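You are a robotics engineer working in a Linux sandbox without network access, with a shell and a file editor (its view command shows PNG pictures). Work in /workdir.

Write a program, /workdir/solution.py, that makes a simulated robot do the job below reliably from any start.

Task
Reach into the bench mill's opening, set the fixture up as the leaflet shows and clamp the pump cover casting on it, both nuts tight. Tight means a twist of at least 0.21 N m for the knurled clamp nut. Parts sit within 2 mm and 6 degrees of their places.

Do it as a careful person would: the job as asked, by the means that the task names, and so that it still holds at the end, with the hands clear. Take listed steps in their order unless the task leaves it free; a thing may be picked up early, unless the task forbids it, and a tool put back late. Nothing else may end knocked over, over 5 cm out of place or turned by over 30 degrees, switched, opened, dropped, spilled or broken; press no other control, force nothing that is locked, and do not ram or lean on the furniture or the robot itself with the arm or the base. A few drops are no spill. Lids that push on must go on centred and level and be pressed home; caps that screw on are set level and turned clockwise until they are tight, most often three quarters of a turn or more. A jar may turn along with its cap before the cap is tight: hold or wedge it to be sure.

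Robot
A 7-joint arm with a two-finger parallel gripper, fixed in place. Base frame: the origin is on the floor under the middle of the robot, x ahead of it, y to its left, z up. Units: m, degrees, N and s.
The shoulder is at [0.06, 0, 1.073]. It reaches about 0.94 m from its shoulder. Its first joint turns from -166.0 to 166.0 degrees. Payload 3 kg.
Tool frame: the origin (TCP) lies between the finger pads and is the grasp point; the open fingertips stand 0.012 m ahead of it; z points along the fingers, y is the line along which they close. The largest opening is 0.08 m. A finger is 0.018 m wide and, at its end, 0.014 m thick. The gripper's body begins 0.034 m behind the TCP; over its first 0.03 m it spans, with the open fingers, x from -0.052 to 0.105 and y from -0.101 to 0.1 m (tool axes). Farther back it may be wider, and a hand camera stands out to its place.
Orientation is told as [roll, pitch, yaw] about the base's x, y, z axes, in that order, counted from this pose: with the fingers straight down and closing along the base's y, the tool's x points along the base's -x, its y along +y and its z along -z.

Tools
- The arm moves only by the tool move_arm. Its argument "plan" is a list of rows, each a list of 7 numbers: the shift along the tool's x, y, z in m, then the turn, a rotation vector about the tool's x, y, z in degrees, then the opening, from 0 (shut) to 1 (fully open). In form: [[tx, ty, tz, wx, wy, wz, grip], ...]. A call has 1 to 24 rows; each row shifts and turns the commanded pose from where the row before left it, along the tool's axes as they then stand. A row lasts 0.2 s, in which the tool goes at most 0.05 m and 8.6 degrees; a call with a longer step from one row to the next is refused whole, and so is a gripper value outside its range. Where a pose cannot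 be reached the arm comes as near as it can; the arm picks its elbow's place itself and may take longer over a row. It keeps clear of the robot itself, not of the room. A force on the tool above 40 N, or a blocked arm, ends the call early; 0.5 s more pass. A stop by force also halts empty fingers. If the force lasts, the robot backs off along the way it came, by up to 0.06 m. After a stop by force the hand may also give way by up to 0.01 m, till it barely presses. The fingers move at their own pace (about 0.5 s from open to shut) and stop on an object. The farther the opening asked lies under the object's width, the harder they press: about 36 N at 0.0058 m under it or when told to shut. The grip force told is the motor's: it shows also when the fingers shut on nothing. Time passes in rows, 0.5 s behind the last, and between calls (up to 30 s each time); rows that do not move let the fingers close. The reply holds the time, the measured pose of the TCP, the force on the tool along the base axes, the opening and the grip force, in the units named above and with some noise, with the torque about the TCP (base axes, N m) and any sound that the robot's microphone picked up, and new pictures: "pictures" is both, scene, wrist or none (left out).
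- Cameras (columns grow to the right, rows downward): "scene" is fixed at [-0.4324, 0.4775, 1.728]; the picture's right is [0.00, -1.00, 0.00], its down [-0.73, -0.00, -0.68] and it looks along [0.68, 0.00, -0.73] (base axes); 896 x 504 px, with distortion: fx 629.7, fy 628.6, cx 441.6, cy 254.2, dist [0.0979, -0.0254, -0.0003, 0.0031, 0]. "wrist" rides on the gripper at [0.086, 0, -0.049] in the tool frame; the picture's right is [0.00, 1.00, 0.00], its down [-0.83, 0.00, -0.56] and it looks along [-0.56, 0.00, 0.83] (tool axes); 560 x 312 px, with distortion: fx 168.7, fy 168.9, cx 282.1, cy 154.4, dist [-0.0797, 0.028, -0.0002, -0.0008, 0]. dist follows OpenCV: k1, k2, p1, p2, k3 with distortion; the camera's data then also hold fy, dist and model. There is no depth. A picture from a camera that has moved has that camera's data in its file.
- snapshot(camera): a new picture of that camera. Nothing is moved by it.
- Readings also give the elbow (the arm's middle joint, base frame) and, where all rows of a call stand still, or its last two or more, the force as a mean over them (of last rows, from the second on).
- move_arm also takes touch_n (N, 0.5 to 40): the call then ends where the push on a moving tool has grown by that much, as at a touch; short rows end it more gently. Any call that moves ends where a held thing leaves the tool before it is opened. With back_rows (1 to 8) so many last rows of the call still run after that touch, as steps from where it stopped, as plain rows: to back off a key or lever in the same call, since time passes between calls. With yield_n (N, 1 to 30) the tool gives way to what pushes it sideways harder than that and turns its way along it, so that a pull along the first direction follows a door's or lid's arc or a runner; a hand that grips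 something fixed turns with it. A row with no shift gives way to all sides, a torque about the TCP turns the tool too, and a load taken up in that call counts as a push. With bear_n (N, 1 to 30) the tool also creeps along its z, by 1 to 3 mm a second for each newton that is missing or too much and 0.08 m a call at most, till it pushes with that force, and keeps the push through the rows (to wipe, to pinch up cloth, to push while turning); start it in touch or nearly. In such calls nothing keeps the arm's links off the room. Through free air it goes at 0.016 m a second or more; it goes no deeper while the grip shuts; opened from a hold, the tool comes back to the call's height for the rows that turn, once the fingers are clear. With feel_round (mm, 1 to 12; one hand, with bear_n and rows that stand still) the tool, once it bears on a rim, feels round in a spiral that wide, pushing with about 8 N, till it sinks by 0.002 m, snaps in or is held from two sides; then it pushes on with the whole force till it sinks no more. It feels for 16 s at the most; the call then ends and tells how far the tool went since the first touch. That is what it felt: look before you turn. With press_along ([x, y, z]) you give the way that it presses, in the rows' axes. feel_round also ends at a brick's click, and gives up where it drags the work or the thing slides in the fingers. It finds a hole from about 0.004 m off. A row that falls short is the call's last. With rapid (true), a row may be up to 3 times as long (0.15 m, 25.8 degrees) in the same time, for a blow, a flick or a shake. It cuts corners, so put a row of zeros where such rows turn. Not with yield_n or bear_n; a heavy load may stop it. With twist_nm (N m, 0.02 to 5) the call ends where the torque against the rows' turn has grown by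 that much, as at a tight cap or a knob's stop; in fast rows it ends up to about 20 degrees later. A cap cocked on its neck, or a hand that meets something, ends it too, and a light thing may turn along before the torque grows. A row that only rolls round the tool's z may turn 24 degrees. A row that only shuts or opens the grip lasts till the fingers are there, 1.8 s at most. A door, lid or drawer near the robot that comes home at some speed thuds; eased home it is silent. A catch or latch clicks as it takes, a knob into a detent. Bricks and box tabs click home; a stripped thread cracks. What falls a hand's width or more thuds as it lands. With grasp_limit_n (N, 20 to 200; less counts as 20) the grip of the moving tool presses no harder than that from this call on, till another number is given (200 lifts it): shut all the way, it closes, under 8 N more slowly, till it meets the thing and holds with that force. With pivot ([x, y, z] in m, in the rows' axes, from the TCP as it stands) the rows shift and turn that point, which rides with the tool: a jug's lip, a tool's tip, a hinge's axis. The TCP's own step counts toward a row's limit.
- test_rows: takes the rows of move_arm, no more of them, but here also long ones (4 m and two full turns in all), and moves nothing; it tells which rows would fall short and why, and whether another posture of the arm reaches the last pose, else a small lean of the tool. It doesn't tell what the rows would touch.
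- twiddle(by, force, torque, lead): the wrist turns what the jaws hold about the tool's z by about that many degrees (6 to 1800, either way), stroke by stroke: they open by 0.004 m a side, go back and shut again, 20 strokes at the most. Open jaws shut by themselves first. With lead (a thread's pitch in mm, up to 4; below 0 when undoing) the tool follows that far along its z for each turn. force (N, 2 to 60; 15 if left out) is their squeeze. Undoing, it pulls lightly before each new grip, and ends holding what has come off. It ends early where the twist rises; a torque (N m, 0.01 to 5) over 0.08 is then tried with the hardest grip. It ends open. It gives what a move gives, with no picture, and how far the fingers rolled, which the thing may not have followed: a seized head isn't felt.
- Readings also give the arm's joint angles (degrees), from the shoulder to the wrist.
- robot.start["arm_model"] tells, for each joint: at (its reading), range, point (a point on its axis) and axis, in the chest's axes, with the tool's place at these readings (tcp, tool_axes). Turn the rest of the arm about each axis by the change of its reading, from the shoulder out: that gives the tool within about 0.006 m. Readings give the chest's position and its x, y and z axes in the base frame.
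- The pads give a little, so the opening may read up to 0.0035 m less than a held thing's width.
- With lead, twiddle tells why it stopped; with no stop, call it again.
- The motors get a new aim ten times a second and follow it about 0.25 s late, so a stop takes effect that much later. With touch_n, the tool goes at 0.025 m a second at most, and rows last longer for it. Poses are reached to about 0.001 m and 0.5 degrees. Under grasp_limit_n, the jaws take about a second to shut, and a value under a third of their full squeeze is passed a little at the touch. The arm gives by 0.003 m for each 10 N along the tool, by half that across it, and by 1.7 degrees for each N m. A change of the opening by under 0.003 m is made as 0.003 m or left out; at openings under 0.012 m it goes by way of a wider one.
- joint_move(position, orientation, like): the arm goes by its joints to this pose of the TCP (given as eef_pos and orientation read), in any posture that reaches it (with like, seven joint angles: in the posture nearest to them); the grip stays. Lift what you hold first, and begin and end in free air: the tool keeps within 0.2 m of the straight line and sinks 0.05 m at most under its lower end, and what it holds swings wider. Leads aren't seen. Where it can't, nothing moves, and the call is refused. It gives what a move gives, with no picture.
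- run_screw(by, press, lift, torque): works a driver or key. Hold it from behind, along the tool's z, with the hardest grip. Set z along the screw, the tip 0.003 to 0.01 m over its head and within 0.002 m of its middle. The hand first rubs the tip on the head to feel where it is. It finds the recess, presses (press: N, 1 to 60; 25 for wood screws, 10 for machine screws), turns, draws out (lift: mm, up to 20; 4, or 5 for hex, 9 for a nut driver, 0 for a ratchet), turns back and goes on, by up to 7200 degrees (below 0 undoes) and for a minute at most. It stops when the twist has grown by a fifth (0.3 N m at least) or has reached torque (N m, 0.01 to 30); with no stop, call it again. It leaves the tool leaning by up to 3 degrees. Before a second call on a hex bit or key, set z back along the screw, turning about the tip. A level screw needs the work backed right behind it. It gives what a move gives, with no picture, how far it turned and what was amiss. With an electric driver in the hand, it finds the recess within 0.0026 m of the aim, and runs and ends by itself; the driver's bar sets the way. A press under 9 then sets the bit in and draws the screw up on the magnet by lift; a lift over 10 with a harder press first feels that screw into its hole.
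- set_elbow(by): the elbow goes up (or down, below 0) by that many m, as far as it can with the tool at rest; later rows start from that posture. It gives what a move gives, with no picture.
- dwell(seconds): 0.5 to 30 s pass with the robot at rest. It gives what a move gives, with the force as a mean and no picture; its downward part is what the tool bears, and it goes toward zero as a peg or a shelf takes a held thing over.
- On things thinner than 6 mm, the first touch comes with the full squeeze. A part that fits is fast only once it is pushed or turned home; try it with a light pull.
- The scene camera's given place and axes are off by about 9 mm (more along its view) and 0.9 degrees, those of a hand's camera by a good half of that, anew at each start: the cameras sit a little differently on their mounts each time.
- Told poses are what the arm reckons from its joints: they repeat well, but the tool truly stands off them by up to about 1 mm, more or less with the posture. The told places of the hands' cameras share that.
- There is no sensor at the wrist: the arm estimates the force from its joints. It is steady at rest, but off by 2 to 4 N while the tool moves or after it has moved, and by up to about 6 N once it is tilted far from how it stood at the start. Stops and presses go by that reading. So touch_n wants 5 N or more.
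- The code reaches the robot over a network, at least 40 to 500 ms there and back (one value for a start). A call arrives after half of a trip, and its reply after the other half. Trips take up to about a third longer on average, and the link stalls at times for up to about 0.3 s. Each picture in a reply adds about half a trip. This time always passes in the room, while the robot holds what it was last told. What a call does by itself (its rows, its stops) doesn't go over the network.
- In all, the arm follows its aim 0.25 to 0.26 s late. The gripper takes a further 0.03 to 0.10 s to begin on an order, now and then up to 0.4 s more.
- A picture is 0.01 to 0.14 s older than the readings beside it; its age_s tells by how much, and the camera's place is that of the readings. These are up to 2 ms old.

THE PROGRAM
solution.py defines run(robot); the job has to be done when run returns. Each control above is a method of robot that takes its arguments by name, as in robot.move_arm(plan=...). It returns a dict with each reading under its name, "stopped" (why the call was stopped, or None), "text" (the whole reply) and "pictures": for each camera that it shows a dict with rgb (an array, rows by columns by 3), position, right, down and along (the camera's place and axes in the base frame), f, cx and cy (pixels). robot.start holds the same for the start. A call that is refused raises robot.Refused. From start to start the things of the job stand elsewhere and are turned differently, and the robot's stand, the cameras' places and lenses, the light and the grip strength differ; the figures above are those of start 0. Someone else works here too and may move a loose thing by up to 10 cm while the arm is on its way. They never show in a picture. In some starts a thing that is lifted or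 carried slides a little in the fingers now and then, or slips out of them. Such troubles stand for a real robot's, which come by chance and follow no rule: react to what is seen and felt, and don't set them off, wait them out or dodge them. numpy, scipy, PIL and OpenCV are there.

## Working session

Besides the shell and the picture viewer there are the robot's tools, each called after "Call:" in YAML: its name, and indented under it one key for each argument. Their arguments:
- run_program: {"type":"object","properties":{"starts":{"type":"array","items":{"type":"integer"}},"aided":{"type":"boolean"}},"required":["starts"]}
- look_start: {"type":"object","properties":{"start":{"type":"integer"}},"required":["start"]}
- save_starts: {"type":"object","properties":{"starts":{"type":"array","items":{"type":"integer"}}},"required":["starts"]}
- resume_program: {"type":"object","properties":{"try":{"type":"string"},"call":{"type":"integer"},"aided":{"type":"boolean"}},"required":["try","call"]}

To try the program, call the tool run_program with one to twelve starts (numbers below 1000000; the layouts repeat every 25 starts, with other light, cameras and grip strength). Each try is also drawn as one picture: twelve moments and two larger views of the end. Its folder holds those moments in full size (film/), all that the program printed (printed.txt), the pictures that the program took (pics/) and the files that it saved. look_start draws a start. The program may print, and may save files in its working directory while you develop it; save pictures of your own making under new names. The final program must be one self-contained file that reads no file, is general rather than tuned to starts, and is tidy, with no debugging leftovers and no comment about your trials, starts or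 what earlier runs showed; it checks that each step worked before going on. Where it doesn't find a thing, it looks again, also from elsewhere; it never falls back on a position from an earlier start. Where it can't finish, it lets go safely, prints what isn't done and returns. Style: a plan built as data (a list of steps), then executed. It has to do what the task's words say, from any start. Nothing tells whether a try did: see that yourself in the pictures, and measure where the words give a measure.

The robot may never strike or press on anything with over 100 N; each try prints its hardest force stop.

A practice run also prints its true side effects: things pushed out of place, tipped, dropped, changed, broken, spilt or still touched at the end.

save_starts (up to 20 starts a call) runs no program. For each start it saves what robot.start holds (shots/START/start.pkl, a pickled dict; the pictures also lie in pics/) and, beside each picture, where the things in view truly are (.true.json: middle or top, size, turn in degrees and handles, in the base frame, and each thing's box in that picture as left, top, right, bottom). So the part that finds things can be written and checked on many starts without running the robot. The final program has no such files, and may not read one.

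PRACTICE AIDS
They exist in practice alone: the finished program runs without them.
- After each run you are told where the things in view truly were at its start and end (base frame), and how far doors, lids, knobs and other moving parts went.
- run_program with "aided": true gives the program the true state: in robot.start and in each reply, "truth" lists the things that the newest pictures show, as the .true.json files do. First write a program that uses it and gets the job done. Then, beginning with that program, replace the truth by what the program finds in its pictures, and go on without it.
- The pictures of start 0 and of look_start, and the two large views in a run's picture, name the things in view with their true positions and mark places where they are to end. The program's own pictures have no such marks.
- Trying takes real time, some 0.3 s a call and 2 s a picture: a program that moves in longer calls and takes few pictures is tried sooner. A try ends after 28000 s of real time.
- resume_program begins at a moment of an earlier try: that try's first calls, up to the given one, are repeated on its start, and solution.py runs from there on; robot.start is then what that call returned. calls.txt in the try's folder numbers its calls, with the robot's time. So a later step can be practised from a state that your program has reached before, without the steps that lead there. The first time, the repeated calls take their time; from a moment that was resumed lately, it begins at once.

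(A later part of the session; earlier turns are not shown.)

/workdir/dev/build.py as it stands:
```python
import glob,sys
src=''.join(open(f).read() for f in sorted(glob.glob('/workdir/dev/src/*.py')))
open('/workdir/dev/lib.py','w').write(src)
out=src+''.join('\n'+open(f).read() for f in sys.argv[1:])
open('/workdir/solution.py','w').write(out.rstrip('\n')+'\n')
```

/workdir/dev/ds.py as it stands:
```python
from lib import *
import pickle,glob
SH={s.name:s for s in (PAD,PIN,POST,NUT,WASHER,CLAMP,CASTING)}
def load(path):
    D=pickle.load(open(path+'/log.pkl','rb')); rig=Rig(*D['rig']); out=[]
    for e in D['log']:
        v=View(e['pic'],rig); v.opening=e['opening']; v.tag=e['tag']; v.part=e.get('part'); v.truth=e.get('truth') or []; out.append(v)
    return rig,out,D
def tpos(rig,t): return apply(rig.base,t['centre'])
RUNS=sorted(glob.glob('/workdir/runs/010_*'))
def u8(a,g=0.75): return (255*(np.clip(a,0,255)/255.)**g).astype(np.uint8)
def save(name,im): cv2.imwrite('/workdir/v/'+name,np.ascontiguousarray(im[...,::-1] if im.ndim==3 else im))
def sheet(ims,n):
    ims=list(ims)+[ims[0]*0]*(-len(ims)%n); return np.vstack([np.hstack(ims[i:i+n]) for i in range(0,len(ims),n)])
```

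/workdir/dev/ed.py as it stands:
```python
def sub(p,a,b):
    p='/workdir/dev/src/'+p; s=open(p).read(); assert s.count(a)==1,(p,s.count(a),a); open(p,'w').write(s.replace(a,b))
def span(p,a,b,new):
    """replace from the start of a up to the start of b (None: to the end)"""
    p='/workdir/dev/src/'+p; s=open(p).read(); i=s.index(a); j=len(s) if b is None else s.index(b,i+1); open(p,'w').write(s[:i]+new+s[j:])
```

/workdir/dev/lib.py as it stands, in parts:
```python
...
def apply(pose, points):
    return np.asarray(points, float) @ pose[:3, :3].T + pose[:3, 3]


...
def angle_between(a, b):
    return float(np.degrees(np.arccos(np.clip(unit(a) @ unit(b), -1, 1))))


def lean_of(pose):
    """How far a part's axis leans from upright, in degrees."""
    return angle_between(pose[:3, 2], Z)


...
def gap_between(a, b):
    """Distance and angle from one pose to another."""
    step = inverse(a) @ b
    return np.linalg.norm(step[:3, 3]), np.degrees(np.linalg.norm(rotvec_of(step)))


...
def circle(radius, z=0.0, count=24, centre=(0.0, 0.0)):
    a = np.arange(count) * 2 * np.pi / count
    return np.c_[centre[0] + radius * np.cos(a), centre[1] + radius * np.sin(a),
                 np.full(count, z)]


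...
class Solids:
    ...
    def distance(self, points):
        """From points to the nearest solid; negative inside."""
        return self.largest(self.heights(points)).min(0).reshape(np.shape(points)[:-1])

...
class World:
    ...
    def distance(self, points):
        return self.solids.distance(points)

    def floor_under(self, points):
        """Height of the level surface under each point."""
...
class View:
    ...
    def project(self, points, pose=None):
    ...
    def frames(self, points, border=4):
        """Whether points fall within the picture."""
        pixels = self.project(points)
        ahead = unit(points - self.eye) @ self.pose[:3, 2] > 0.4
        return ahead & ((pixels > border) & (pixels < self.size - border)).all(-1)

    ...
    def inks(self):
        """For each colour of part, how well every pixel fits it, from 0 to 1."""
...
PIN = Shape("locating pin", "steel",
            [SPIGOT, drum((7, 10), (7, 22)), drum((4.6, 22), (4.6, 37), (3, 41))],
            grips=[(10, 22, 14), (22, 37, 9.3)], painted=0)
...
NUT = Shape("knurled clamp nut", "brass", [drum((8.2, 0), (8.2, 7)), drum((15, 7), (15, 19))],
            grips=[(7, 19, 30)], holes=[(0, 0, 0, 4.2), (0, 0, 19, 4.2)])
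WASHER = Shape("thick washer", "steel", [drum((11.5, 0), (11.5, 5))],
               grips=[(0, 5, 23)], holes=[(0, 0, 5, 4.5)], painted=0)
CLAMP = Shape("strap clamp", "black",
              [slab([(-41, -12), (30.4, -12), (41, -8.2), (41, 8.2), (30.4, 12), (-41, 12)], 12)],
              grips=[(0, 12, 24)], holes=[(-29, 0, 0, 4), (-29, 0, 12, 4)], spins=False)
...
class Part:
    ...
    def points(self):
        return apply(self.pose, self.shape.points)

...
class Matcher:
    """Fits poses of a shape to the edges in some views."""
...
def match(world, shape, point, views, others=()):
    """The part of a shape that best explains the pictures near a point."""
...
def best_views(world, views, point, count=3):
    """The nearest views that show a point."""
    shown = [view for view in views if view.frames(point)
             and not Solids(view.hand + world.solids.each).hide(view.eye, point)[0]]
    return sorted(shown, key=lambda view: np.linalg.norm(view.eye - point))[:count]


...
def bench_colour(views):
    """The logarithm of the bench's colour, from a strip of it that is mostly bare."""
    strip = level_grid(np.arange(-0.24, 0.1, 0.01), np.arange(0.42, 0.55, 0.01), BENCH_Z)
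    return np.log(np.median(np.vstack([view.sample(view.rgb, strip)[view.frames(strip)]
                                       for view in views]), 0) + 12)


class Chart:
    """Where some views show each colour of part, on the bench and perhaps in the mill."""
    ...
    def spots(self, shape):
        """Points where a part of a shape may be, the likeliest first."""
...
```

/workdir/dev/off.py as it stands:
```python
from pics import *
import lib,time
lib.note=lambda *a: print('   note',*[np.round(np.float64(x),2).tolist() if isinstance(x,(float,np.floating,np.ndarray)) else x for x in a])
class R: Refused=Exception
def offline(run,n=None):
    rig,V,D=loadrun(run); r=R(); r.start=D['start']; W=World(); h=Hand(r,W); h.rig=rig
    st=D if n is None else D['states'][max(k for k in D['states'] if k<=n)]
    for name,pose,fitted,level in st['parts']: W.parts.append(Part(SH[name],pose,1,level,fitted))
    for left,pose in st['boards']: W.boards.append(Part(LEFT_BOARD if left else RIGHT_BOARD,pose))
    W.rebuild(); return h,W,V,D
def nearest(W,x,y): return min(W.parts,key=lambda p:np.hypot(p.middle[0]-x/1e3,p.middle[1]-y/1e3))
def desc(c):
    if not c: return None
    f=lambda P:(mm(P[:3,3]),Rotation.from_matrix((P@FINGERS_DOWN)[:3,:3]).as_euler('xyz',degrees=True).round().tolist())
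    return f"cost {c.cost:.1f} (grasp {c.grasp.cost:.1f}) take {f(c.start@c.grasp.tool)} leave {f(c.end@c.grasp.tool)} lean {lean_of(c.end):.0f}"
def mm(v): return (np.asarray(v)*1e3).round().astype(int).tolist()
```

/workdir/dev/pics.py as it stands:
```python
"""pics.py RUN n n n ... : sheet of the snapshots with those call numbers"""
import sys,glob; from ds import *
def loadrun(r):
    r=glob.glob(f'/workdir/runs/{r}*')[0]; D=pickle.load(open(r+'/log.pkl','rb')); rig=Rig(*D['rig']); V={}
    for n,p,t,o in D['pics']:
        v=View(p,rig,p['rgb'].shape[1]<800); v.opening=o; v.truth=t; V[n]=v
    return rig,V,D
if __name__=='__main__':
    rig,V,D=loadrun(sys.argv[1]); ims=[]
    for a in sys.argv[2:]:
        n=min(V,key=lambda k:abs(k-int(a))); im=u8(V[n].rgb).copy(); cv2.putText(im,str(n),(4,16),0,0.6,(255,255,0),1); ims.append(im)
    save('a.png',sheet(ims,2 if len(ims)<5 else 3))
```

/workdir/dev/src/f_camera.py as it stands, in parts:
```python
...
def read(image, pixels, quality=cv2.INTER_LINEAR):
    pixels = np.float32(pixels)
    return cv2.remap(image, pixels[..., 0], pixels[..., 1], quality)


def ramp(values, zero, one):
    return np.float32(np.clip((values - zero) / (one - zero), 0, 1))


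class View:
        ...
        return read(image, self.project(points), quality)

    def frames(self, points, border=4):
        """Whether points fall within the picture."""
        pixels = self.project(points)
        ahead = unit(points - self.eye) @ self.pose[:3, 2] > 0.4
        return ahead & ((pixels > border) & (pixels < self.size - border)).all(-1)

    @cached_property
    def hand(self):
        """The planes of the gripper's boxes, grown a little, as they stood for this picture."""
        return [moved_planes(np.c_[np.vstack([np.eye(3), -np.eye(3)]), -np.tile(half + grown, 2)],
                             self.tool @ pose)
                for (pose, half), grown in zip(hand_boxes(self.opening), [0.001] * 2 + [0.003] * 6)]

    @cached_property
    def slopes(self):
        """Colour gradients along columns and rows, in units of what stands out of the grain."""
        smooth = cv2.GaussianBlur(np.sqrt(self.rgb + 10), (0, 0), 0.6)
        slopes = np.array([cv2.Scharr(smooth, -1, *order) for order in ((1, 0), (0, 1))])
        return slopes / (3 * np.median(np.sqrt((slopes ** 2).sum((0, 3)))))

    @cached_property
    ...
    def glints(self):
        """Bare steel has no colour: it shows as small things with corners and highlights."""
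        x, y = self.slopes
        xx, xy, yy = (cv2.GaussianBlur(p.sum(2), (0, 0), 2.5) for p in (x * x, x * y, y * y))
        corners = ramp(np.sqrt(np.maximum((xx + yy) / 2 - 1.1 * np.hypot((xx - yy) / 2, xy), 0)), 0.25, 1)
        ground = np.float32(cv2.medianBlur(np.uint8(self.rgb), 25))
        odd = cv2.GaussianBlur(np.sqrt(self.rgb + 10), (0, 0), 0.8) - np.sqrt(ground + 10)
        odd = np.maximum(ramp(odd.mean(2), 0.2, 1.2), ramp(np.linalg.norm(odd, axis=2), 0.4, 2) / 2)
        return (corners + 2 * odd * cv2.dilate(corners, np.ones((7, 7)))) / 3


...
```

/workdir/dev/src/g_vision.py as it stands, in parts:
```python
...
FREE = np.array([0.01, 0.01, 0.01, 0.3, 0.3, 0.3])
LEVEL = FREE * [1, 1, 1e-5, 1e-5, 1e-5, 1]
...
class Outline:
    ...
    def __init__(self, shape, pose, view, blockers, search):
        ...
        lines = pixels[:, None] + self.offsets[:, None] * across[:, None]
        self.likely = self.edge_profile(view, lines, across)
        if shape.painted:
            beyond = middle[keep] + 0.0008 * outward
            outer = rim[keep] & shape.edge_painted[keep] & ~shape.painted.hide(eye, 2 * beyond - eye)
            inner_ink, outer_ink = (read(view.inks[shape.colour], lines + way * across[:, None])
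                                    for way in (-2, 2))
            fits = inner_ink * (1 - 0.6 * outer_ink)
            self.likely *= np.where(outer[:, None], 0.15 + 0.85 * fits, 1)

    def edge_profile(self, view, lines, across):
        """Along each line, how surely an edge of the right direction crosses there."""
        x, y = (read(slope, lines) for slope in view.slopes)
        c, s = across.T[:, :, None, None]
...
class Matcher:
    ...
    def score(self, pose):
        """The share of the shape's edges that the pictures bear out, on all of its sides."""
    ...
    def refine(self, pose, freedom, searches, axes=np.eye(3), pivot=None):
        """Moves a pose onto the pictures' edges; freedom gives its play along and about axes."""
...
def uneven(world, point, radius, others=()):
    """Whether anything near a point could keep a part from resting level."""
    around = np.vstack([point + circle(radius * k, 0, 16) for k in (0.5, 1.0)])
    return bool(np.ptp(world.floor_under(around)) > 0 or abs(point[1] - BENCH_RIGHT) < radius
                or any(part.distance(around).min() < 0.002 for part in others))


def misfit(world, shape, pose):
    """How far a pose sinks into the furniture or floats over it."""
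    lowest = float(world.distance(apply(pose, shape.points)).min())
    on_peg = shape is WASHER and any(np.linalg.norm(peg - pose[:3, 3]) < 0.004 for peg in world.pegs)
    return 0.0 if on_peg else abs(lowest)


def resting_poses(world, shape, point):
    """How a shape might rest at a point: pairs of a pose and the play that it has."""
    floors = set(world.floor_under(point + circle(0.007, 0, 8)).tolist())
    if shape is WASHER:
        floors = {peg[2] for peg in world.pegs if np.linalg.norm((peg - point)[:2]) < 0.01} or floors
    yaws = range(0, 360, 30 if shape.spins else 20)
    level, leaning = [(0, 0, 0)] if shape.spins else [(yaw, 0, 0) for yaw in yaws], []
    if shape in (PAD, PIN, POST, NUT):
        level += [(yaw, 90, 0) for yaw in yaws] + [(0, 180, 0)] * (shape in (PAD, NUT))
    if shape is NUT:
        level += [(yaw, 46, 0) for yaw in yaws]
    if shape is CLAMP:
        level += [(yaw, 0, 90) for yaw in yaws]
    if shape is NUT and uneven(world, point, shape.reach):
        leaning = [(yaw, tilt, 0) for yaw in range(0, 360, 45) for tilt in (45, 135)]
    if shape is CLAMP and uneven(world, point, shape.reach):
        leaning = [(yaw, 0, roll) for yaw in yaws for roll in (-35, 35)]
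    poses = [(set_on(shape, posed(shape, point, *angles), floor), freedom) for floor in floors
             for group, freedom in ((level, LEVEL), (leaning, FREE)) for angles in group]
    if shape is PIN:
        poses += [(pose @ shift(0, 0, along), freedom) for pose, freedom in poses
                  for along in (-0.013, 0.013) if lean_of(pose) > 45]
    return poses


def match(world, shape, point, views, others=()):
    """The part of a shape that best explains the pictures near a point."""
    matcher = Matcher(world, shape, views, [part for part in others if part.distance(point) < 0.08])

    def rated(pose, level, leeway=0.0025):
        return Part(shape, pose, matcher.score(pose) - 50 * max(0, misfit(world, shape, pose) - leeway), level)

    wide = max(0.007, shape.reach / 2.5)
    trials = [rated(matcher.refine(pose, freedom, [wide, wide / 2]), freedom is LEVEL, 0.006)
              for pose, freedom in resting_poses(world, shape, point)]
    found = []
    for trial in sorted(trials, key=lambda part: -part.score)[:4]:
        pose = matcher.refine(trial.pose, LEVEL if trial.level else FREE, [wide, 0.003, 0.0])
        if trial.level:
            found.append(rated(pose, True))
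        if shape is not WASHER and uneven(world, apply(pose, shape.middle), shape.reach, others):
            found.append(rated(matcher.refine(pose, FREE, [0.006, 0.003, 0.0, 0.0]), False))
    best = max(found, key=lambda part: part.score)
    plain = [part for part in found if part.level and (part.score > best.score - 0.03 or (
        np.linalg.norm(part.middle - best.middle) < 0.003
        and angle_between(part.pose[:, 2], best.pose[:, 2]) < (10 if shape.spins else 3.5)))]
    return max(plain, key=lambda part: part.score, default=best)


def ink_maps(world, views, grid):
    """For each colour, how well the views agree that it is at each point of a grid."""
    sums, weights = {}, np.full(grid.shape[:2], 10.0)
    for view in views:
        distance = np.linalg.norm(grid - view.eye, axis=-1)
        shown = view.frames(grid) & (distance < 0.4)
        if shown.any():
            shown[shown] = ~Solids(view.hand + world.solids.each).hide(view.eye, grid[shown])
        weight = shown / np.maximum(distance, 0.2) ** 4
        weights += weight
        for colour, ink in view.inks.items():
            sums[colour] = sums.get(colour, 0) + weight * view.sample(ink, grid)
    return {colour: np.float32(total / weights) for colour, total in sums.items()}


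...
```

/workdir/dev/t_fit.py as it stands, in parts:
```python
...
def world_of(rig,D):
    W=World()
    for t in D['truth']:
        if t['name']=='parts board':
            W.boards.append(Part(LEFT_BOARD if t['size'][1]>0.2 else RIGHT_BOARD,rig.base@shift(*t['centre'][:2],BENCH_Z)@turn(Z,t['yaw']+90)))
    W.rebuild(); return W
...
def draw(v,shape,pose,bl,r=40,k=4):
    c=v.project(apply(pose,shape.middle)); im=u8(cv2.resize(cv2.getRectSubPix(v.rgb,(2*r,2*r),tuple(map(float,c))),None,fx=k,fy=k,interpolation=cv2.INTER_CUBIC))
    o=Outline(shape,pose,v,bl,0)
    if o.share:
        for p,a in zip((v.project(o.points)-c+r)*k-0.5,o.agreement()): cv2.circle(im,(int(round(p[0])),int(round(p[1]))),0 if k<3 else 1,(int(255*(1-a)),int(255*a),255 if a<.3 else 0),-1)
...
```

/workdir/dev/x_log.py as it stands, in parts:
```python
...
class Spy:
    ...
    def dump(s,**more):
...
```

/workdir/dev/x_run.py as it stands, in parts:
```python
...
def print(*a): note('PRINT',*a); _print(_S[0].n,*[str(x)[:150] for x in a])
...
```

View /workdir/v/a.png

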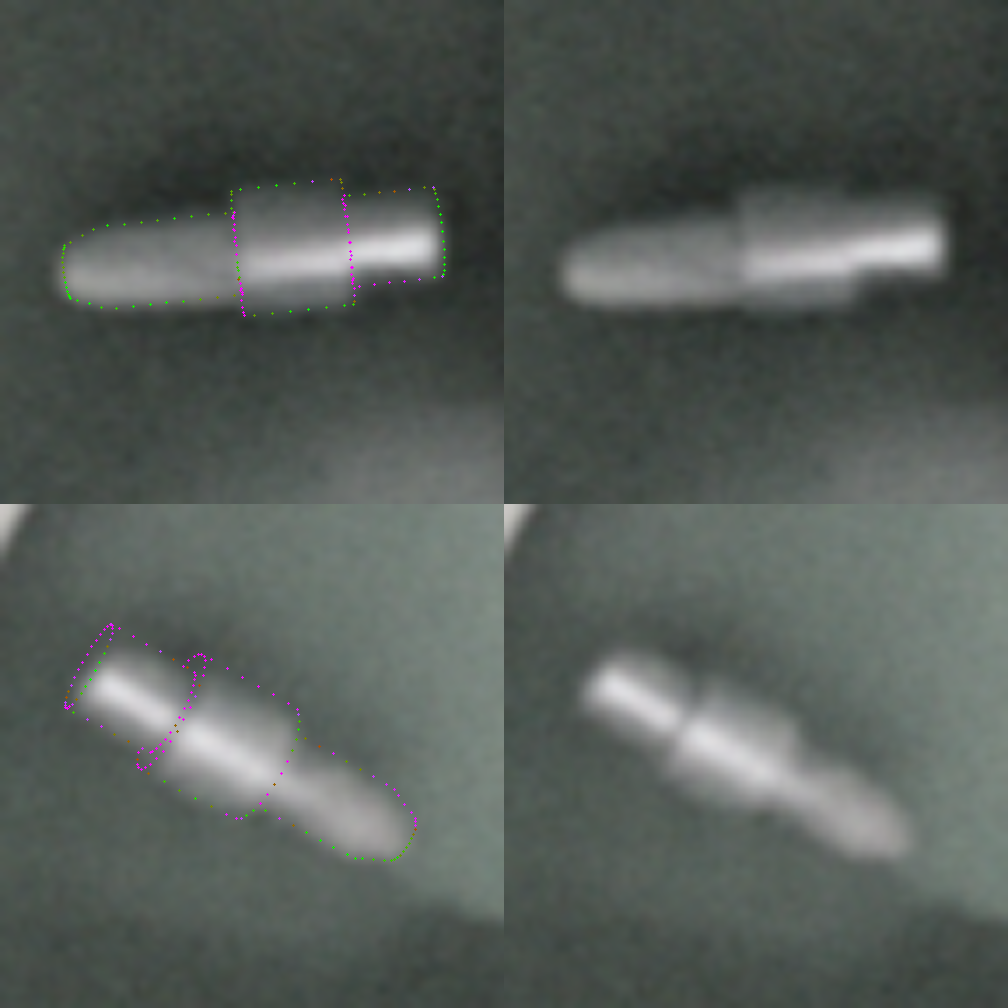

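```bash
cd /workdir/dev; cat > t_pin.py <<'E'
from off import *
import re,sys
def surveys(run):
    """(first call, views) of each 12-picture survey"""
    f=glob.glob(f'/workdir/runs/{run}*')[0]+'/calls.log'; marks=[]; n=0; out=[]; prev=0
    snaps=[int(l.split()[0]) for l in open(f) if l.endswith(' snap\n')]
    for l in open(f):
        if l[0].isdigit(): n=int(l.split()[0])
        elif '# PRINT' in l and 'stock' not in l: prev=n
        elif '# stock' in l:
            s=[k for k in snaps if k>prev]; out.append((n,s[5:17] if prev==0 else s[:12]))
    return out
if __name__=='__main__':
    run=sys.argv[1]; n,s=surveys(run)[int(sys.argv[2])]
    h,W,V,D=offline(run,n); vs=[V[k] for k in s]
    W.parts=[p for p in W.parts if p.shape is not PIN or p.fitted]
    ch=Chart(W,vs,False); 
    for pt in ch.spots(PIN)[:12]:
        q=match(W,PIN,pt,best_views(W,vs,pt),W.parts); print(mm(pt),mm(q.middle),round(lean_of(q.pose)),round(q.score,2))
    im=np.clip(ch.inks['steel']*ch.searched*400,0,255).astype(np.uint8)[::-1,::-1]
    save('a.png',np.dstack([cv2.resize(im,None,fx=3,fy=3)]*3))
E
python t_pin.py 015_start103 1
```

```text
[-224, -241, 757] [-222, -243, 737] 90 0.33
[124, 524, 742] [120, 521, 737] 90 0.17
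[-83, -382, 757] [-99, -385, 737] 90 0.21
[55, 302, 742] [59, 300, 737] 90 0.23
[157, 269, 742] [161, 276, 737] 90 0.29
[136, 443, 742] [135, 441, 750] 0 0.2
[-260, -10, 742] [-270, -14, 737] 90 0.23
[160, 302, 742] [159, 286, 737] 90 0.22
[40, 395, 757] [36, 389, 737] 75 0.01
[28, 251, 757] [29, 269, 737] 90 0.45
[-212, 269, 757] [-209, 285, 737] 90 0.57
[-203, 410, 757] [-203, 394, 737] 90 0.28
```

View /workdir/v/a.png

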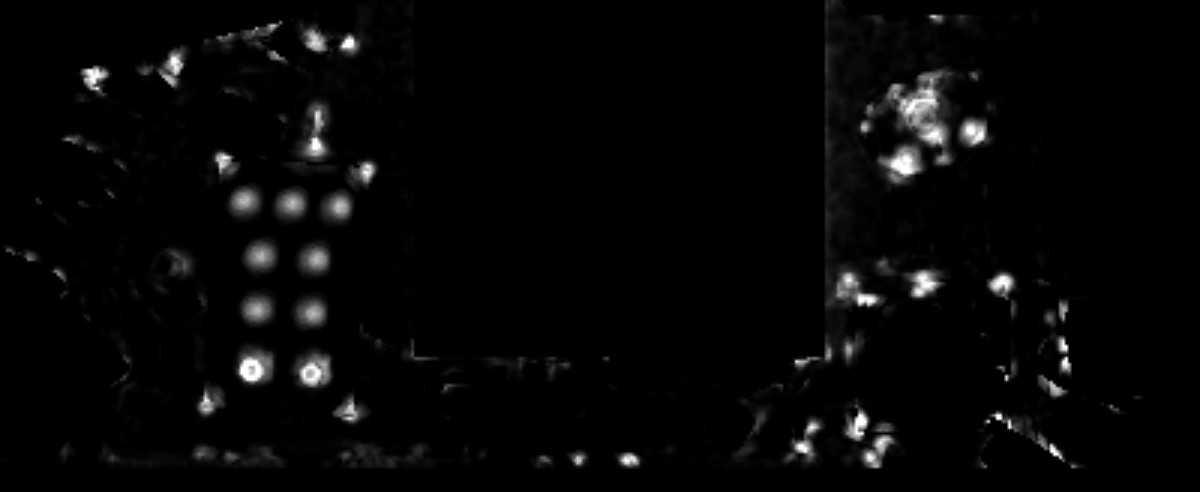

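```bash
cd /workdir/dev; ./lg 015_start106 412 430 220; grep -A3 "^425 " ../runs/015_start106/calls.log | cut -c1-400; grep -l "left the fingers" ../runs/*/calls.log; grep "# stock" ../runs/015_start106/calls.log | tail -1
```

```text
   # seat thick washer 0.56 1.16 2.17
   # STEP left nut on its stud cpu 84.89
413 J p=[-281.8,-134.0,860.4] o=[-0.3,17.2,120.0] F=[1.8,-1.7,-2.0] gap=35.4 
414 J p=[-211.7,-133.9,797.3] o=[-0.1,16.7,119.8] F=[1.1,-0.4,-1.5] gap=35.4 
416 J p=[-206.1,-174.6,803.0] o=[-0.0,-14.8,39.8] F=[-2.0,-1.3,-1.7] gap=35.4 
   # plan knurled clamp nut [-205.88,-163.0,739.5] 0.0 0.69 0.84
418 {plan: 1} p=[-206.1,-174.6,802.9] o=[-0.1,-14.8,40.0] F=[-2.0,-1.1,-1.7] gap=44.4 
419 J p=[-205.7,-163.0,794.3] o=[0.2,0.1,0.4] F=[0.9,-2.1,-2.6] gap=44.4 
421 {plan: 1,touch_n: 8} p=[-205.7,-163.0,774.3] o=[0.1,0.0,2.3] F=[-1.0,-1.1,-1.2] gap=44.4 
422 {plan: 9,touch_n: 7} p=[-205.8,-163.3,749.5] o=[0.1,0.0,2.3] F=[-0.5,-0.5,0.6] gap=44.4 
423 {plan: 1} p=[-205.7,-163.1,749.4] o=[0.1,0.0,2.3] F=[-0.8,-0.4,0.5] gap=28.6 
424 {plan: 4} p=[-205.8,-162.8,779.3] o=[0.1,0.0,2.3] F=[-1.8,-1.6,-3.1] gap=28.6 
425 J p=[-205.6,-162.8,799.6] o=[0.1,0.0,2.3] F=[-0.4,-1.7,-3.0] gap=0.0 STOP the held thing left the tool
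   # PRINT left nut on its stud: the part left the fingers
426 {plan: 1} p=[-205.6,-162.8,799.6] o=[0.1,0.0,2.3] F=[-0.4,-1.7,-3.0] gap=8.0 
427 {plan: 7,touch_n: 15} p=[-205.4,-162.8,829.7] o=[0.1,0.0,2.3] F=[-1.1,-0.8,-3.9] gap=8.0 
428 J p=[-201.8,-105.7,879.3] o=[0.2,16.9,40.1] F=[-0.1,-2.1,-3.8] gap=8.0 
430 J p=[-140.5,-298.4,871.7] o=[0.5,34.0,60.2] F=[-0.0,0.3,-3.1] gap=8.0 
425 joint_move {} t=721 p=[-205.6, -162.8, 799.6] o=[0.1, 0.0, 2.3] F=[-0.4, -1.7, -3.0] M=[0.16, -0.16, -0.19] gap=0.0 STOP the held thing left the tool; the commanded pose is now the measured one
   # PRINT left nut on its stud: the part left the fingers
426 move_arm {'plan': 1} t=722 p=[-205.6, -162.8, 799.6] o=[0.1, 0.0, 2.3] F=[-0.4, -1.7, -3.0] M=[0.15, -0.16, -0.18] gap=8.0 
427 move_arm {'plan': 7, 'touch_n': 15} t=724 p=[-205.4, -162.8, 829.7] o=[0.1, 0.0, 2.3] F=[-1.1, -0.8, -3.9] M=[0.05, -0.21, -0.16] gap=8.0 
../runs/014_start106/calls.log
../runs/015_start106/calls.log
   # stock nut[-235, -400]/0/0.73 nut[-205, -163]/0/0.66
```

```bash
cd /workdir/dev
ls ../runs | tr '\n' ' '; cat lay.py | head -30; python - <<'E'
import json,glob
f=sorted(glob.glob('/workdir/shots/1/pics/*true.json'))
print(f); d=json.load(open(f[0])); print(type(d)); print([t for t in (d if isinstance(d,list) else d['things']) if 'clamp' in t['name']][:2])
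E
```

```text
002_start1 004_start7 005_start4 006_start4 007_start4 008_start0 010_start101 010_start102 010_start104 010_start107 010_start108 010_start109 010_start113 010_start115 010_start116 010_start118 010_start120 010_start123 011_start0 012_start0 013_start0 014_start100 014_start103 014_start106 014_start107 014_start108 014_start111 015_start100 015_start101 015_start103 015_start106 015_start107 015_start108 from coarse import *
ST={}
def station(s):
    s%=25
    if s not in ST:
        d=pickle.load(open(f'../shots/{s}/start.pkl','rb'))
        b=find_plate(d['pictures']['wrist']); yaw=round(b[3]/45)*45
        o=Rz(-yaw)@[b[1],b[2],0]; o=np.r_[np.round((o[:2]-[0.725,-0.01])/0.05)*0.05+[0.725,-0.01],0]
        ST[s]=(Rz(yaw)@o,yaw)
    return ST[s]
if __name__=='__main__':
    ims=[];sc=380
    P=lambda p:(int((0.62-p[1])*sc),int((0.3-p[0])*sc))
    col={'brass':(0,170,220),'heel':(0,0,230),'locat':(255,80,0),'knurl':(0,130,160),'strap':(0,0,0),'pump':(120,120,120),'thick':(160,160,160),'parts':(200,200,200)}
    for s in range(25):
        o,yaw=station(s); im=np.full((int(0.62*sc),int(1.12*sc),3),255,np.uint8)
        cv2.rectangle(im,P((0.4,0.205)),P((-0.155,-0.205)),(90,90,90),1); cv2.line(im,P((-0.257,1)),P((-0.257,-1)),(0,160,0));cv2.line(im,P((1,-0.425)),P((-0.257,-0.425)),(0,160,0))
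        T=truth(s)
        w=[t for t in T if 'washer' in t['name']]; c=np.mean([t['centre'] for t in w],0)+Rz(w[0]['yaw'])@[0.0856,0,0]
        T=[t for t in T if t['size'][1]!=0.25]+[dict(name='parts',centre=c,size=[0.25,0.15],yaw=w[0]['yaw'],tilt=0)]
        if not any(t['size'][:2]==[0.15,0.15] for t in T): T.append(dict(name='parts',centre=o+Rz(yaw)@[-0.132,-0.316,0],size=[0.15,0.15],yaw=yaw,tilt=0))
        for t in T:
            p=Rz(-yaw)@(t['centre']-o); k=[v for n,v in col.items() if t['name'].startswith(n)]
            if not k: continue
            if t['size'][0]>0.05:
                q=[P(p+Rz(t['yaw']-yaw)@[a*t['size'][0]/2,b*t['size'][1]/2,0]) for a,b in[(1,1),(1,-1),(-1,-1),(-1,1)]]
                cv2.polylines(im,[np.array(q)],True,k[0],1,cv2.LINE_AA)
            else: cv2.circle(im,P(p),int(t['size'][0]/2*sc+.5),k[0],-1,cv2.LINE_AA)
            if t['tilt']: cv2.putText(im,str(t['tilt']),tuple(np.add(P(p),(6,-3))),0,0.4,(200,0,200),1)
        r=Rz(-yaw)@([0.06,0,0]-o)
['/workdir/shots/1/pics/000_scene.true.json', '/workdir/shots/1/pics/000_wrist.true.json']
<class 'dict'>
[{'name': 'strap clamp', 'centre': [0.474, 0.059, 0.736], 'size': [0.082, 0.024, 0.012], 'yaw': 144.0, 'tilt': 0, 'foot_top_z': [0.73, 0.742], 'box': [634, 246, 663, 276]}, {'name': 'strap clamp', 'centre': [0.581, -0.073, 0.742], 'size': [0.082, 0.024, 0.012], 'yaw': 131.0, 'tilt': 42, 'foot_top_z': [0.73, 0.755], 'box': [690, 214, 724, 240]}]
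```

```bash
cd /workdir/dev; cat > t_pindata.py <<'E'
"""collect true and false pin matches in close views and survey views"""
from off import *
from t_fit import world_of
import random
rng=np.random.default_rng(0)
out=[]
def closeviews(run):
    if run.startswith('010'):
        rig,VV,D=load('/workdir/runs/'+run); rig.bench_colour=bench_colour([v for v in VV if v.tag=='survey']); W=world_of(rig,D); V=dict(enumerate(VV))
    else:
        h,W,V,D=offline(run); rig=h.rig
    W.parts=[]
    return rig,W,V
if __name__=='__main__':
  for run in [r.split('/')[-1] for r in sorted(glob.glob('/workdir/runs/01[045]_*'))]:
    rig,W,V=closeviews(run); keys=sorted(k for k in V if V[k].on_hand and V[k].truth); done=[]
    if len(W.boards)<2: print(run,'boards',len(W.boards))
    # true pins
    for k in keys:
        v=V[k]
        for t in v.truth:
            p=tpos(rig,t)
            if 'pin' in t['name'] and p[2]<0.77 and np.linalg.norm(p-v.eye)<0.165 and np.linalg.norm(v.project(p)-v.centre)<90 and not any(np.linalg.norm(p-q)<0.003 for q in done):
                ks=[j for j in keys if j>=k and j<k+8 and np.linalg.norm(p-V[j].eye)<0.17 and best_views(W,[V[j]],p) and any('pin' in u['name'] and np.linalg.norm(tpos(rig,u)-p)<0.002 for u in V[j].truth)][:2]
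                if not ks: continue
                done.append(p); q=match(W,PIN,p+np.r_[rng.normal(0,.002,2),0],[V[j] for j in ks])
                out.append(dict(run=run,ks=ks,pose=q.pose,true=np.linalg.norm(q.middle-p)<0.003 and abs(lean_of(q.pose)-t['tilt'])<15,kind='pin',tilt=t['tilt'],score=q.score,err=np.linalg.norm(q.middle-p)))
    # false ones
    pts=[apply(b.pose,c) for b in W.boards for c in b.shape.corners[1::2]]+[apply(b.pose,hh[:3]) for b in W.boards for hh in b.shape.holes[::3]]+W.pegs[:1]
    pts+=[apply(b.pose,b.shape.points[rng.integers(len(b.shape.points))]) for b in W.boards for _ in range(3)]
    for p in pts:
        ks=sorted([j for j in keys if np.linalg.norm(p-V[j].eye)<0.18 and V[j].frames(p,40) and best_views(W,[V[j]],p)],key=lambda j:np.linalg.norm(p-V[j].eye))[:2]
        if not ks or any(np.linalg.norm(tpos(rig,u)-p)<0.03 and 'board' not in u['name'] for j in ks for u in V[j].truth): continue
        q=match(W,PIN,p,[V[j] for j in ks]); out.append(dict(run=run,ks=ks,pose=q.pose,true=False,kind='false',tilt=round(lean_of(q.pose)),score=q.score,err=0))
    print(run,len(out),flush=True)
  pickle.dump(out,open('pindata.pkl','wb'))
  for kind,tr in(('pin',True),('pin',False),('false',False)):
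    print(kind,tr,sorted([(round(o['score'],2),o['tilt']) for o in out if o['kind']==kind and o['true']==tr])[::-1][:60])
E
time python t_pindata.py 2>&1 | tail -8 | cut -c1-1200
```

```text
015_start101 282
015_start103 298
015_start106 310
015_start107 325
015_start108 333
pin True [(0.69, 0), (0.66, 0), (0.64, 0), (0.63, 0), (0.62, 0), (0.61, 0), (0.6, 0), (0.6, 0), (0.6, 0), (0.6, 0), (0.6, 0), (0.58, 0), (0.57, 0), (0.56, 0), (0.56, 0), (0.56, 0), (0.56, 0), (0.56, 0), (0.54, 0), (0.54, 0), (0.53, 0), (0.52, 0), (0.52, 0), (0.51, 0), (0.5, 0), (0.5, 0), (0.5, 0), (0.49, 0), (0.49, 0), (0.49, 0), (0.48, 0), (0.48, 0), (0.48, 0), (0.48, 0), (0.47, 0), (0.46, 0), (0.45, 0), (0.45, 0), (0.44, 0), (0.42, 0), (0.4, 0), (0.39, 90), (0.35, 0), (0.35, 0), (0.34, 0), (0.31, 0), (0.29, 90)]
pin False [(0.31, 90), (0.27, 90)]
false False [(0.53, 90), (0.53, 90), (0.45, 90), (0.45, 90), (0.44, 90), (0.42, 90), (0.41, 90), (0.4, 90), (0.39, 81), (0.36, 90), (0.36, 90), (0.36, 90), (0.35, 90), (0.35, 73), (0.33, 90), (0.33, 90), (0.32, 90), (0.32, 90), (0.32, 90), (0.31, 108), (0.31, 95), (0.31, 90), (0.31, 90), (0.31, 90), (0.31, 90), (0.31, 90), (0.31, 90), (0.31, 90), (0.31, 90), (0.31, 18), (0.3, 90), (0.3, 90), (0.3, 11), (0.29, 93), (0.29, 90), (0.29, 87), (0.28, 90), (0.28, 90), (0.28, 90), (0.28, 90), (0.28, 81), (0.27, 90), (0.27, 90), (0.27, 90), (0.27, 90), (0.27, 90), (0.27, 90), (0.27, 90), (0.27, 90), (0.27, 90), (0.26, 90), (0.26, 90), (0.26, 90), (0.26, 90), (0.26, 90), (0.26, 90), (0.26, 86), (0.25, 90), (0.25, 90), (0.25, 90)]
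real	3m7.921s
user	3m4.641s
sys	0m3.090s
```

```bash
cd /workdir/dev; cat > t_pin2.py <<'E'
from t_pindata import *
from t_fit import draw
out=pickle.load(open('pindata.pkl','rb'))
sel=[o for o in out if o['kind']=='pin' and (o['tilt'] or o['score']<0.41)]+sorted([o for o in out if o['kind']=='false'],key=lambda o:-o['score'])[:14]
ims=[]
for o in sel:
    rig,W,V=closeviews(o['run']); vs=[V[k] for k in o['ks']]; M=Matcher(W,PIN,vs)
    im=draw(vs[0],PIN,o['pose'],M.blockers[0],45,2.2); cv2.putText(im,f"{o['kind']} {o['true']} {o['score']:.2f} {o['err']*1e3:.0f}",(2,12),0,0.45,(255,255,0),1); ims.append(im)
save('a.png',sheet(ims,6))
E
python t_pin2.py
```

```text
(no output)
```

View /workdir/v/a.png

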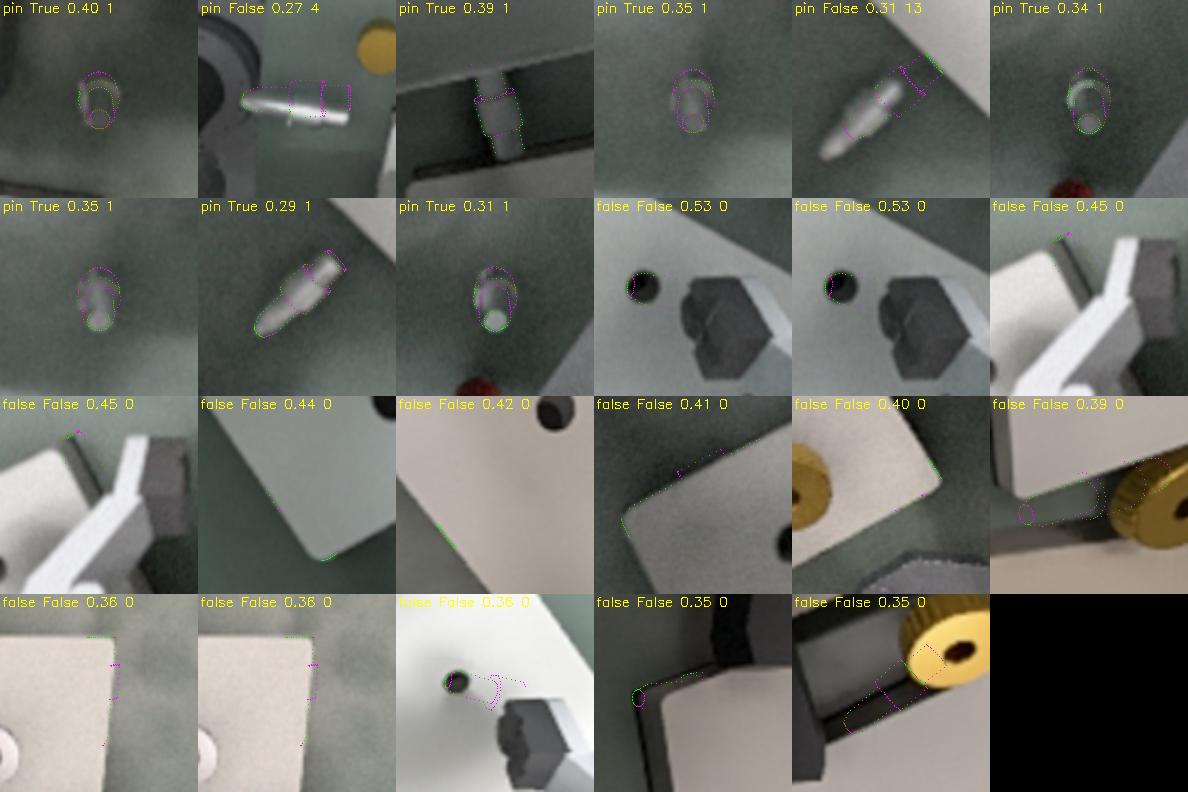

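```bash
cd /workdir/dev; cat > t_pin3.py <<'E'
from t_pindata import *
from t_fit import draw
out=pickle.load(open('pindata.pkl','rb'))
sel=[o for o in out if o['kind']=='pin' and (o['tilt'] or o['score']<0.36)]
ims=[]
for o in sel:
    rig,W,V=closeviews(o['run']); v=V[o['ks'][0]]; c=v.project(apply(o['pose'],PIN.middle))
    col=np.log(cv2.GaussianBlur(v.rgb,(0,0),1.2)+12)-rig.bench_colour
    red,blue=col[...,0]-col[...,1],col[...,2]-col[...,1]
    cut=lambda a: cv2.resize(cv2.getRectSubPix(np.float32(a),(80,80),tuple(map(float,c))),None,fx=1.8,fy=1.8)
    g=lambda a: np.dstack([np.uint8(np.clip(cut(a),0,255))]*3)
    ims.append(np.vstack([u8(cut(v.rgb)),g(64+red*1000),g(64+blue*1000),g(64+(red+blue)*700)]))
save('a.png',np.hstack(ims))
E
python t_pin3.py
```

```text
(no output)
```

View /workdir/v/a.png

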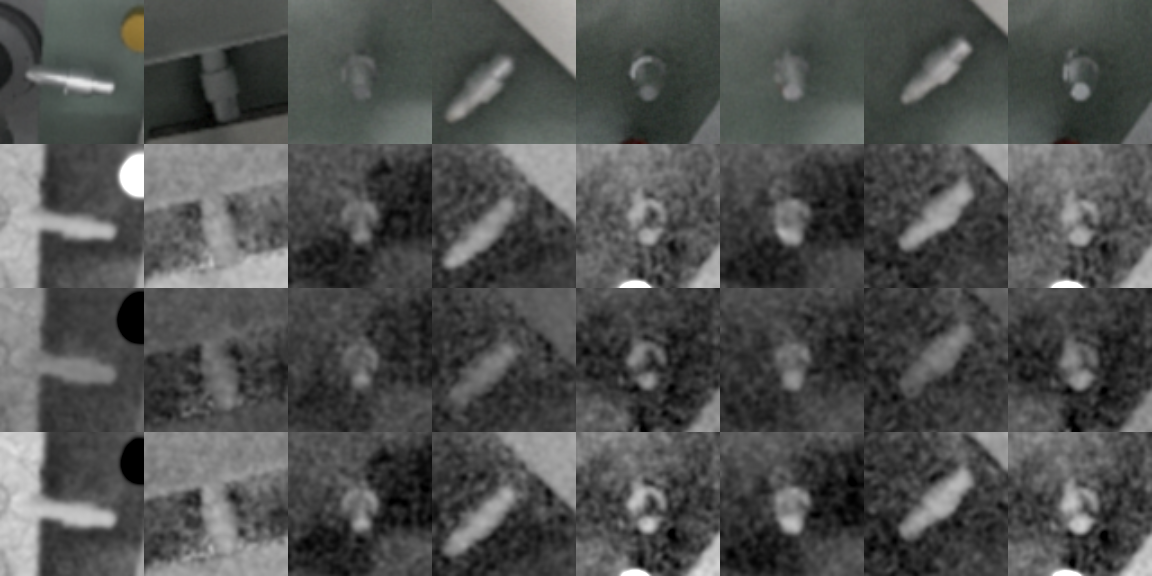

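```bash
cd /workdir/dev; python - <<'E'
from ed import *
sub('f_camera.py','''    @cached_property
    def inks(self):''','''    @cached_property
    def pallor(self):
        """How much less green than red and blue each pixel is; steel is paler than the bench."""
        return np.log(cv2.GaussianBlur(self.rgb, (0, 0), 1.2) + 12) @ np.float32([1, -2, 1])

    @cached_property
    def inks(self):''')
sub('f_camera.py','''        return (corners + 2 * odd * cv2.dilate(corners, np.ones((7, 7)))) / 3
''','''        pale = self.pallor - cv2.morphologyEx(cv2.blur(self.pallor, (3, 3)), cv2.MORPH_OPEN, np.ones((17, 17)))
        return (corners + 2 * odd * cv2.dilate(corners, np.ones((7, 7))) + 2 * ramp(pale, 0.05, 0.12)) / 4
''')
sub('g_vision.py','''            self.likely *= np.where(outer[:, None], 0.15 + 0.85 * fits, 1)
''','''            self.likely *= np.where(outer[:, None], 0.15 + 0.85 * fits, 1)
        else:
            inside, outside = (read(view.pallor, lines + way * across[:, None]) for way in (-3, 2))
            self.likely += 0.7 * (1 - self.likely) * ramp(inside - outside, 0.02, 0.08) * rim[keep, None]
''')
span('g_vision.py','def misfit(','def resting_poses','''def misfit(world, shape, pose, others):
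    """How far a pose sinks into the furniture or other parts, or floats over them."""
    points = apply(pose, shape.points)
    lowest = min(thing.distance(points).min() for thing in (world, *others))
    on_peg = shape is WASHER and any(np.linalg.norm(peg - pose[:3, 3]) < 0.004 for peg in world.pegs)
    return 0.0 if on_peg else abs(float(lowest))


''')
span('g_vision.py','def match(','def ink_maps','''def match(world, shape, point, views, others=(), earlier=()):
    """The part of a shape that best explains the pictures near a point.

    Earlier poses are tried too, and are trusted to have something to rest on.
    """
    others = [part for part in others if part.distance(point) < 0.08]
    matcher = Matcher(world, shape, views, others)

    def rated(pose, level, leeway=0.0025):
        excess = max(0, misfit(world, shape, pose, others) - leeway)
        return Part(shape, pose, matcher.score(pose) - 40 * excess - (300 * excess) ** 2, level)

    wide = max(0.007, shape.reach / 2.5)
    trials = [rated(matcher.refine(pose, freedom, [wide, wide / 2]), freedom is LEVEL, 0.006)
              for pose, freedom in resting_poses(world, shape, point, others)]
    trials.sort(key=lambda part: -part.score)
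    found = []
    for trial in [t for t in trials if t.level][:4] + [t for t in trials if not t.level][:3]:
        pose = matcher.refine(trial.pose, LEVEL if trial.level else FREE, [wide / 2, 0.003, 0.0])
        if trial.level:
            found.append(rated(pose, True))
        if shape is not WASHER and uneven(world, apply(pose, shape.middle), shape.reach, others):
            found.append(rated(matcher.refine(pose, FREE, [0.006, 0.003, 0.0, 0.0]), False))
    for part in earlier:
        pose = matcher.refine(part.pose, LEVEL if part.level else FREE, [0.004, 0.002, 0.0])
        found.append(rated(pose, part.level, 1.0 if gap_between(pose, part.pose)[0] < 0.004 else 0.0025))
    best = max(found, key=lambda part: part.score)
    plain = [part for part in found if part.level and (part.score > best.score - 0.03 or (
        np.linalg.norm(part.middle - best.middle) < 0.003
        and angle_between(part.pose[:, 2], best.pose[:, 2]) < (10 if shape.spins else 3.5)))]
    return max(plain, key=lambda part: part.score, default=best)


''')
sub('g_vision.py','''def resting_poses(world, shape, point):
    """How a shape might rest at a point: pairs of a pose and the play that it has."""
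    floors = set(world.floor_under(point + circle(0.007, 0, 8)).tolist())
''','''def resting_poses(world, shape, point, others):
    """How a shape might rest at a point: pairs of a pose and the play that it has."""
    floors = set(world.floor_under(point + circle(0.007, 0, 8)).tolist())
    tops = [apply(part.pose, lump) for part in others if part.fitted for lump in part.shape.lumps]
    floors |= {round(top[:, 2].max(), 4) for top in tops
               if (top.min(0) < point)[:2].all() and (point < top.max(0))[:2].all()}
''')
sub('g_vision.py','''    if shape is NUT and uneven(world, point, shape.reach):''','''    if shape is NUT and uneven(world, point, shape.reach, others):''')
sub('g_vision.py','''    if shape is CLAMP and uneven(world, point, shape.reach):
        leaning = [(yaw, 0, roll) for yaw in yaws for roll in (-35, 35)]''','''    if shape is CLAMP and uneven(world, point, shape.reach, others):
        leaning = [(yaw, 0, roll) for yaw in yaws for roll in (-42, 42)]''')
E
python build.py x_log.py x_run.py; time python t_pindata.py 2>&1 | tail -3 | cut -c1-900; python t_pin2.py
```

```text
pin True [(0.76, 0), (0.75, 0), (0.74, 0), (0.72, 0), (0.72, 0), (0.72, 0), (0.71, 0), (0.71, 0), (0.7, 0), (0.69, 0), (0.69, 0), (0.69, 0), (0.69, 0), (0.68, 0), (0.68, 0), (0.67, 0), (0.66, 0), (0.65, 0), (0.64, 0), (0.63, 0), (0.63, 0), (0.63, 0), (0.62, 0), (0.61, 0), (0.61, 0), (0.61, 0), (0.6, 0), (0.6, 0), (0.6, 0), (0.58, 0), (0.58, 0), (0.58, 0), (0.58, 0), (0.57, 0), (0.56, 0), (0.55, 0), (0.55, 0), (0.55, 0), (0.54, 0), (0.53, 90), (0.53, 0), (0.5, 90), (0.5, 90), (0.5, 90), (0.49, 0), (0.49, 0), (0.47, 0), (0.46, 0), (0.45, 0)]
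pin False []
false False [(0.54, 90), (0.54, 90), (0.44, 90), (0.44, 90), (0.43, 90), (0.42, 111), (0.42, 86), (0.41, 90), (0.39, 80), (0.38, 75), (0.37, 90), (0.37, 90), (0.36, 98), (0.36, 90), (0.36, 90), (0.35, 90), (0.34, 110), (0.34, 90), (0.34, 90), (0.34, 90), (0.34, 82), (0.34, 70), (0.33, 90), (0.33, 90), (0.33, 90), (0.33, 90), (0.33, 60), (0.32, 90), (0.32, 90), (0.32, 90), (0.32, 90), (0.32, 90), (0.31, 106), (0.31, 90), (0.31, 90), (0.31, 90), (0.31, 90), (0.31, 90), (0.31, 90), (0.3, 93), (0.3, 90), (0.3, 90), (0.3, 90), (0.3, 90), (0.3, 90), (0.3, 90), (0.3, 68), (0.29, 93), (0.29, 90), (0.29, 90), (0.29, 90), (0.29, 90), (0.29, 90), (0.29, 90), (0.29, 90), (0.29, 90), (0.28, 90), (0.28, 90), (0.28, 90), (0.28, 90)]
real	3m17.124s
user	3m13.879s
sys	0m3.172s
```

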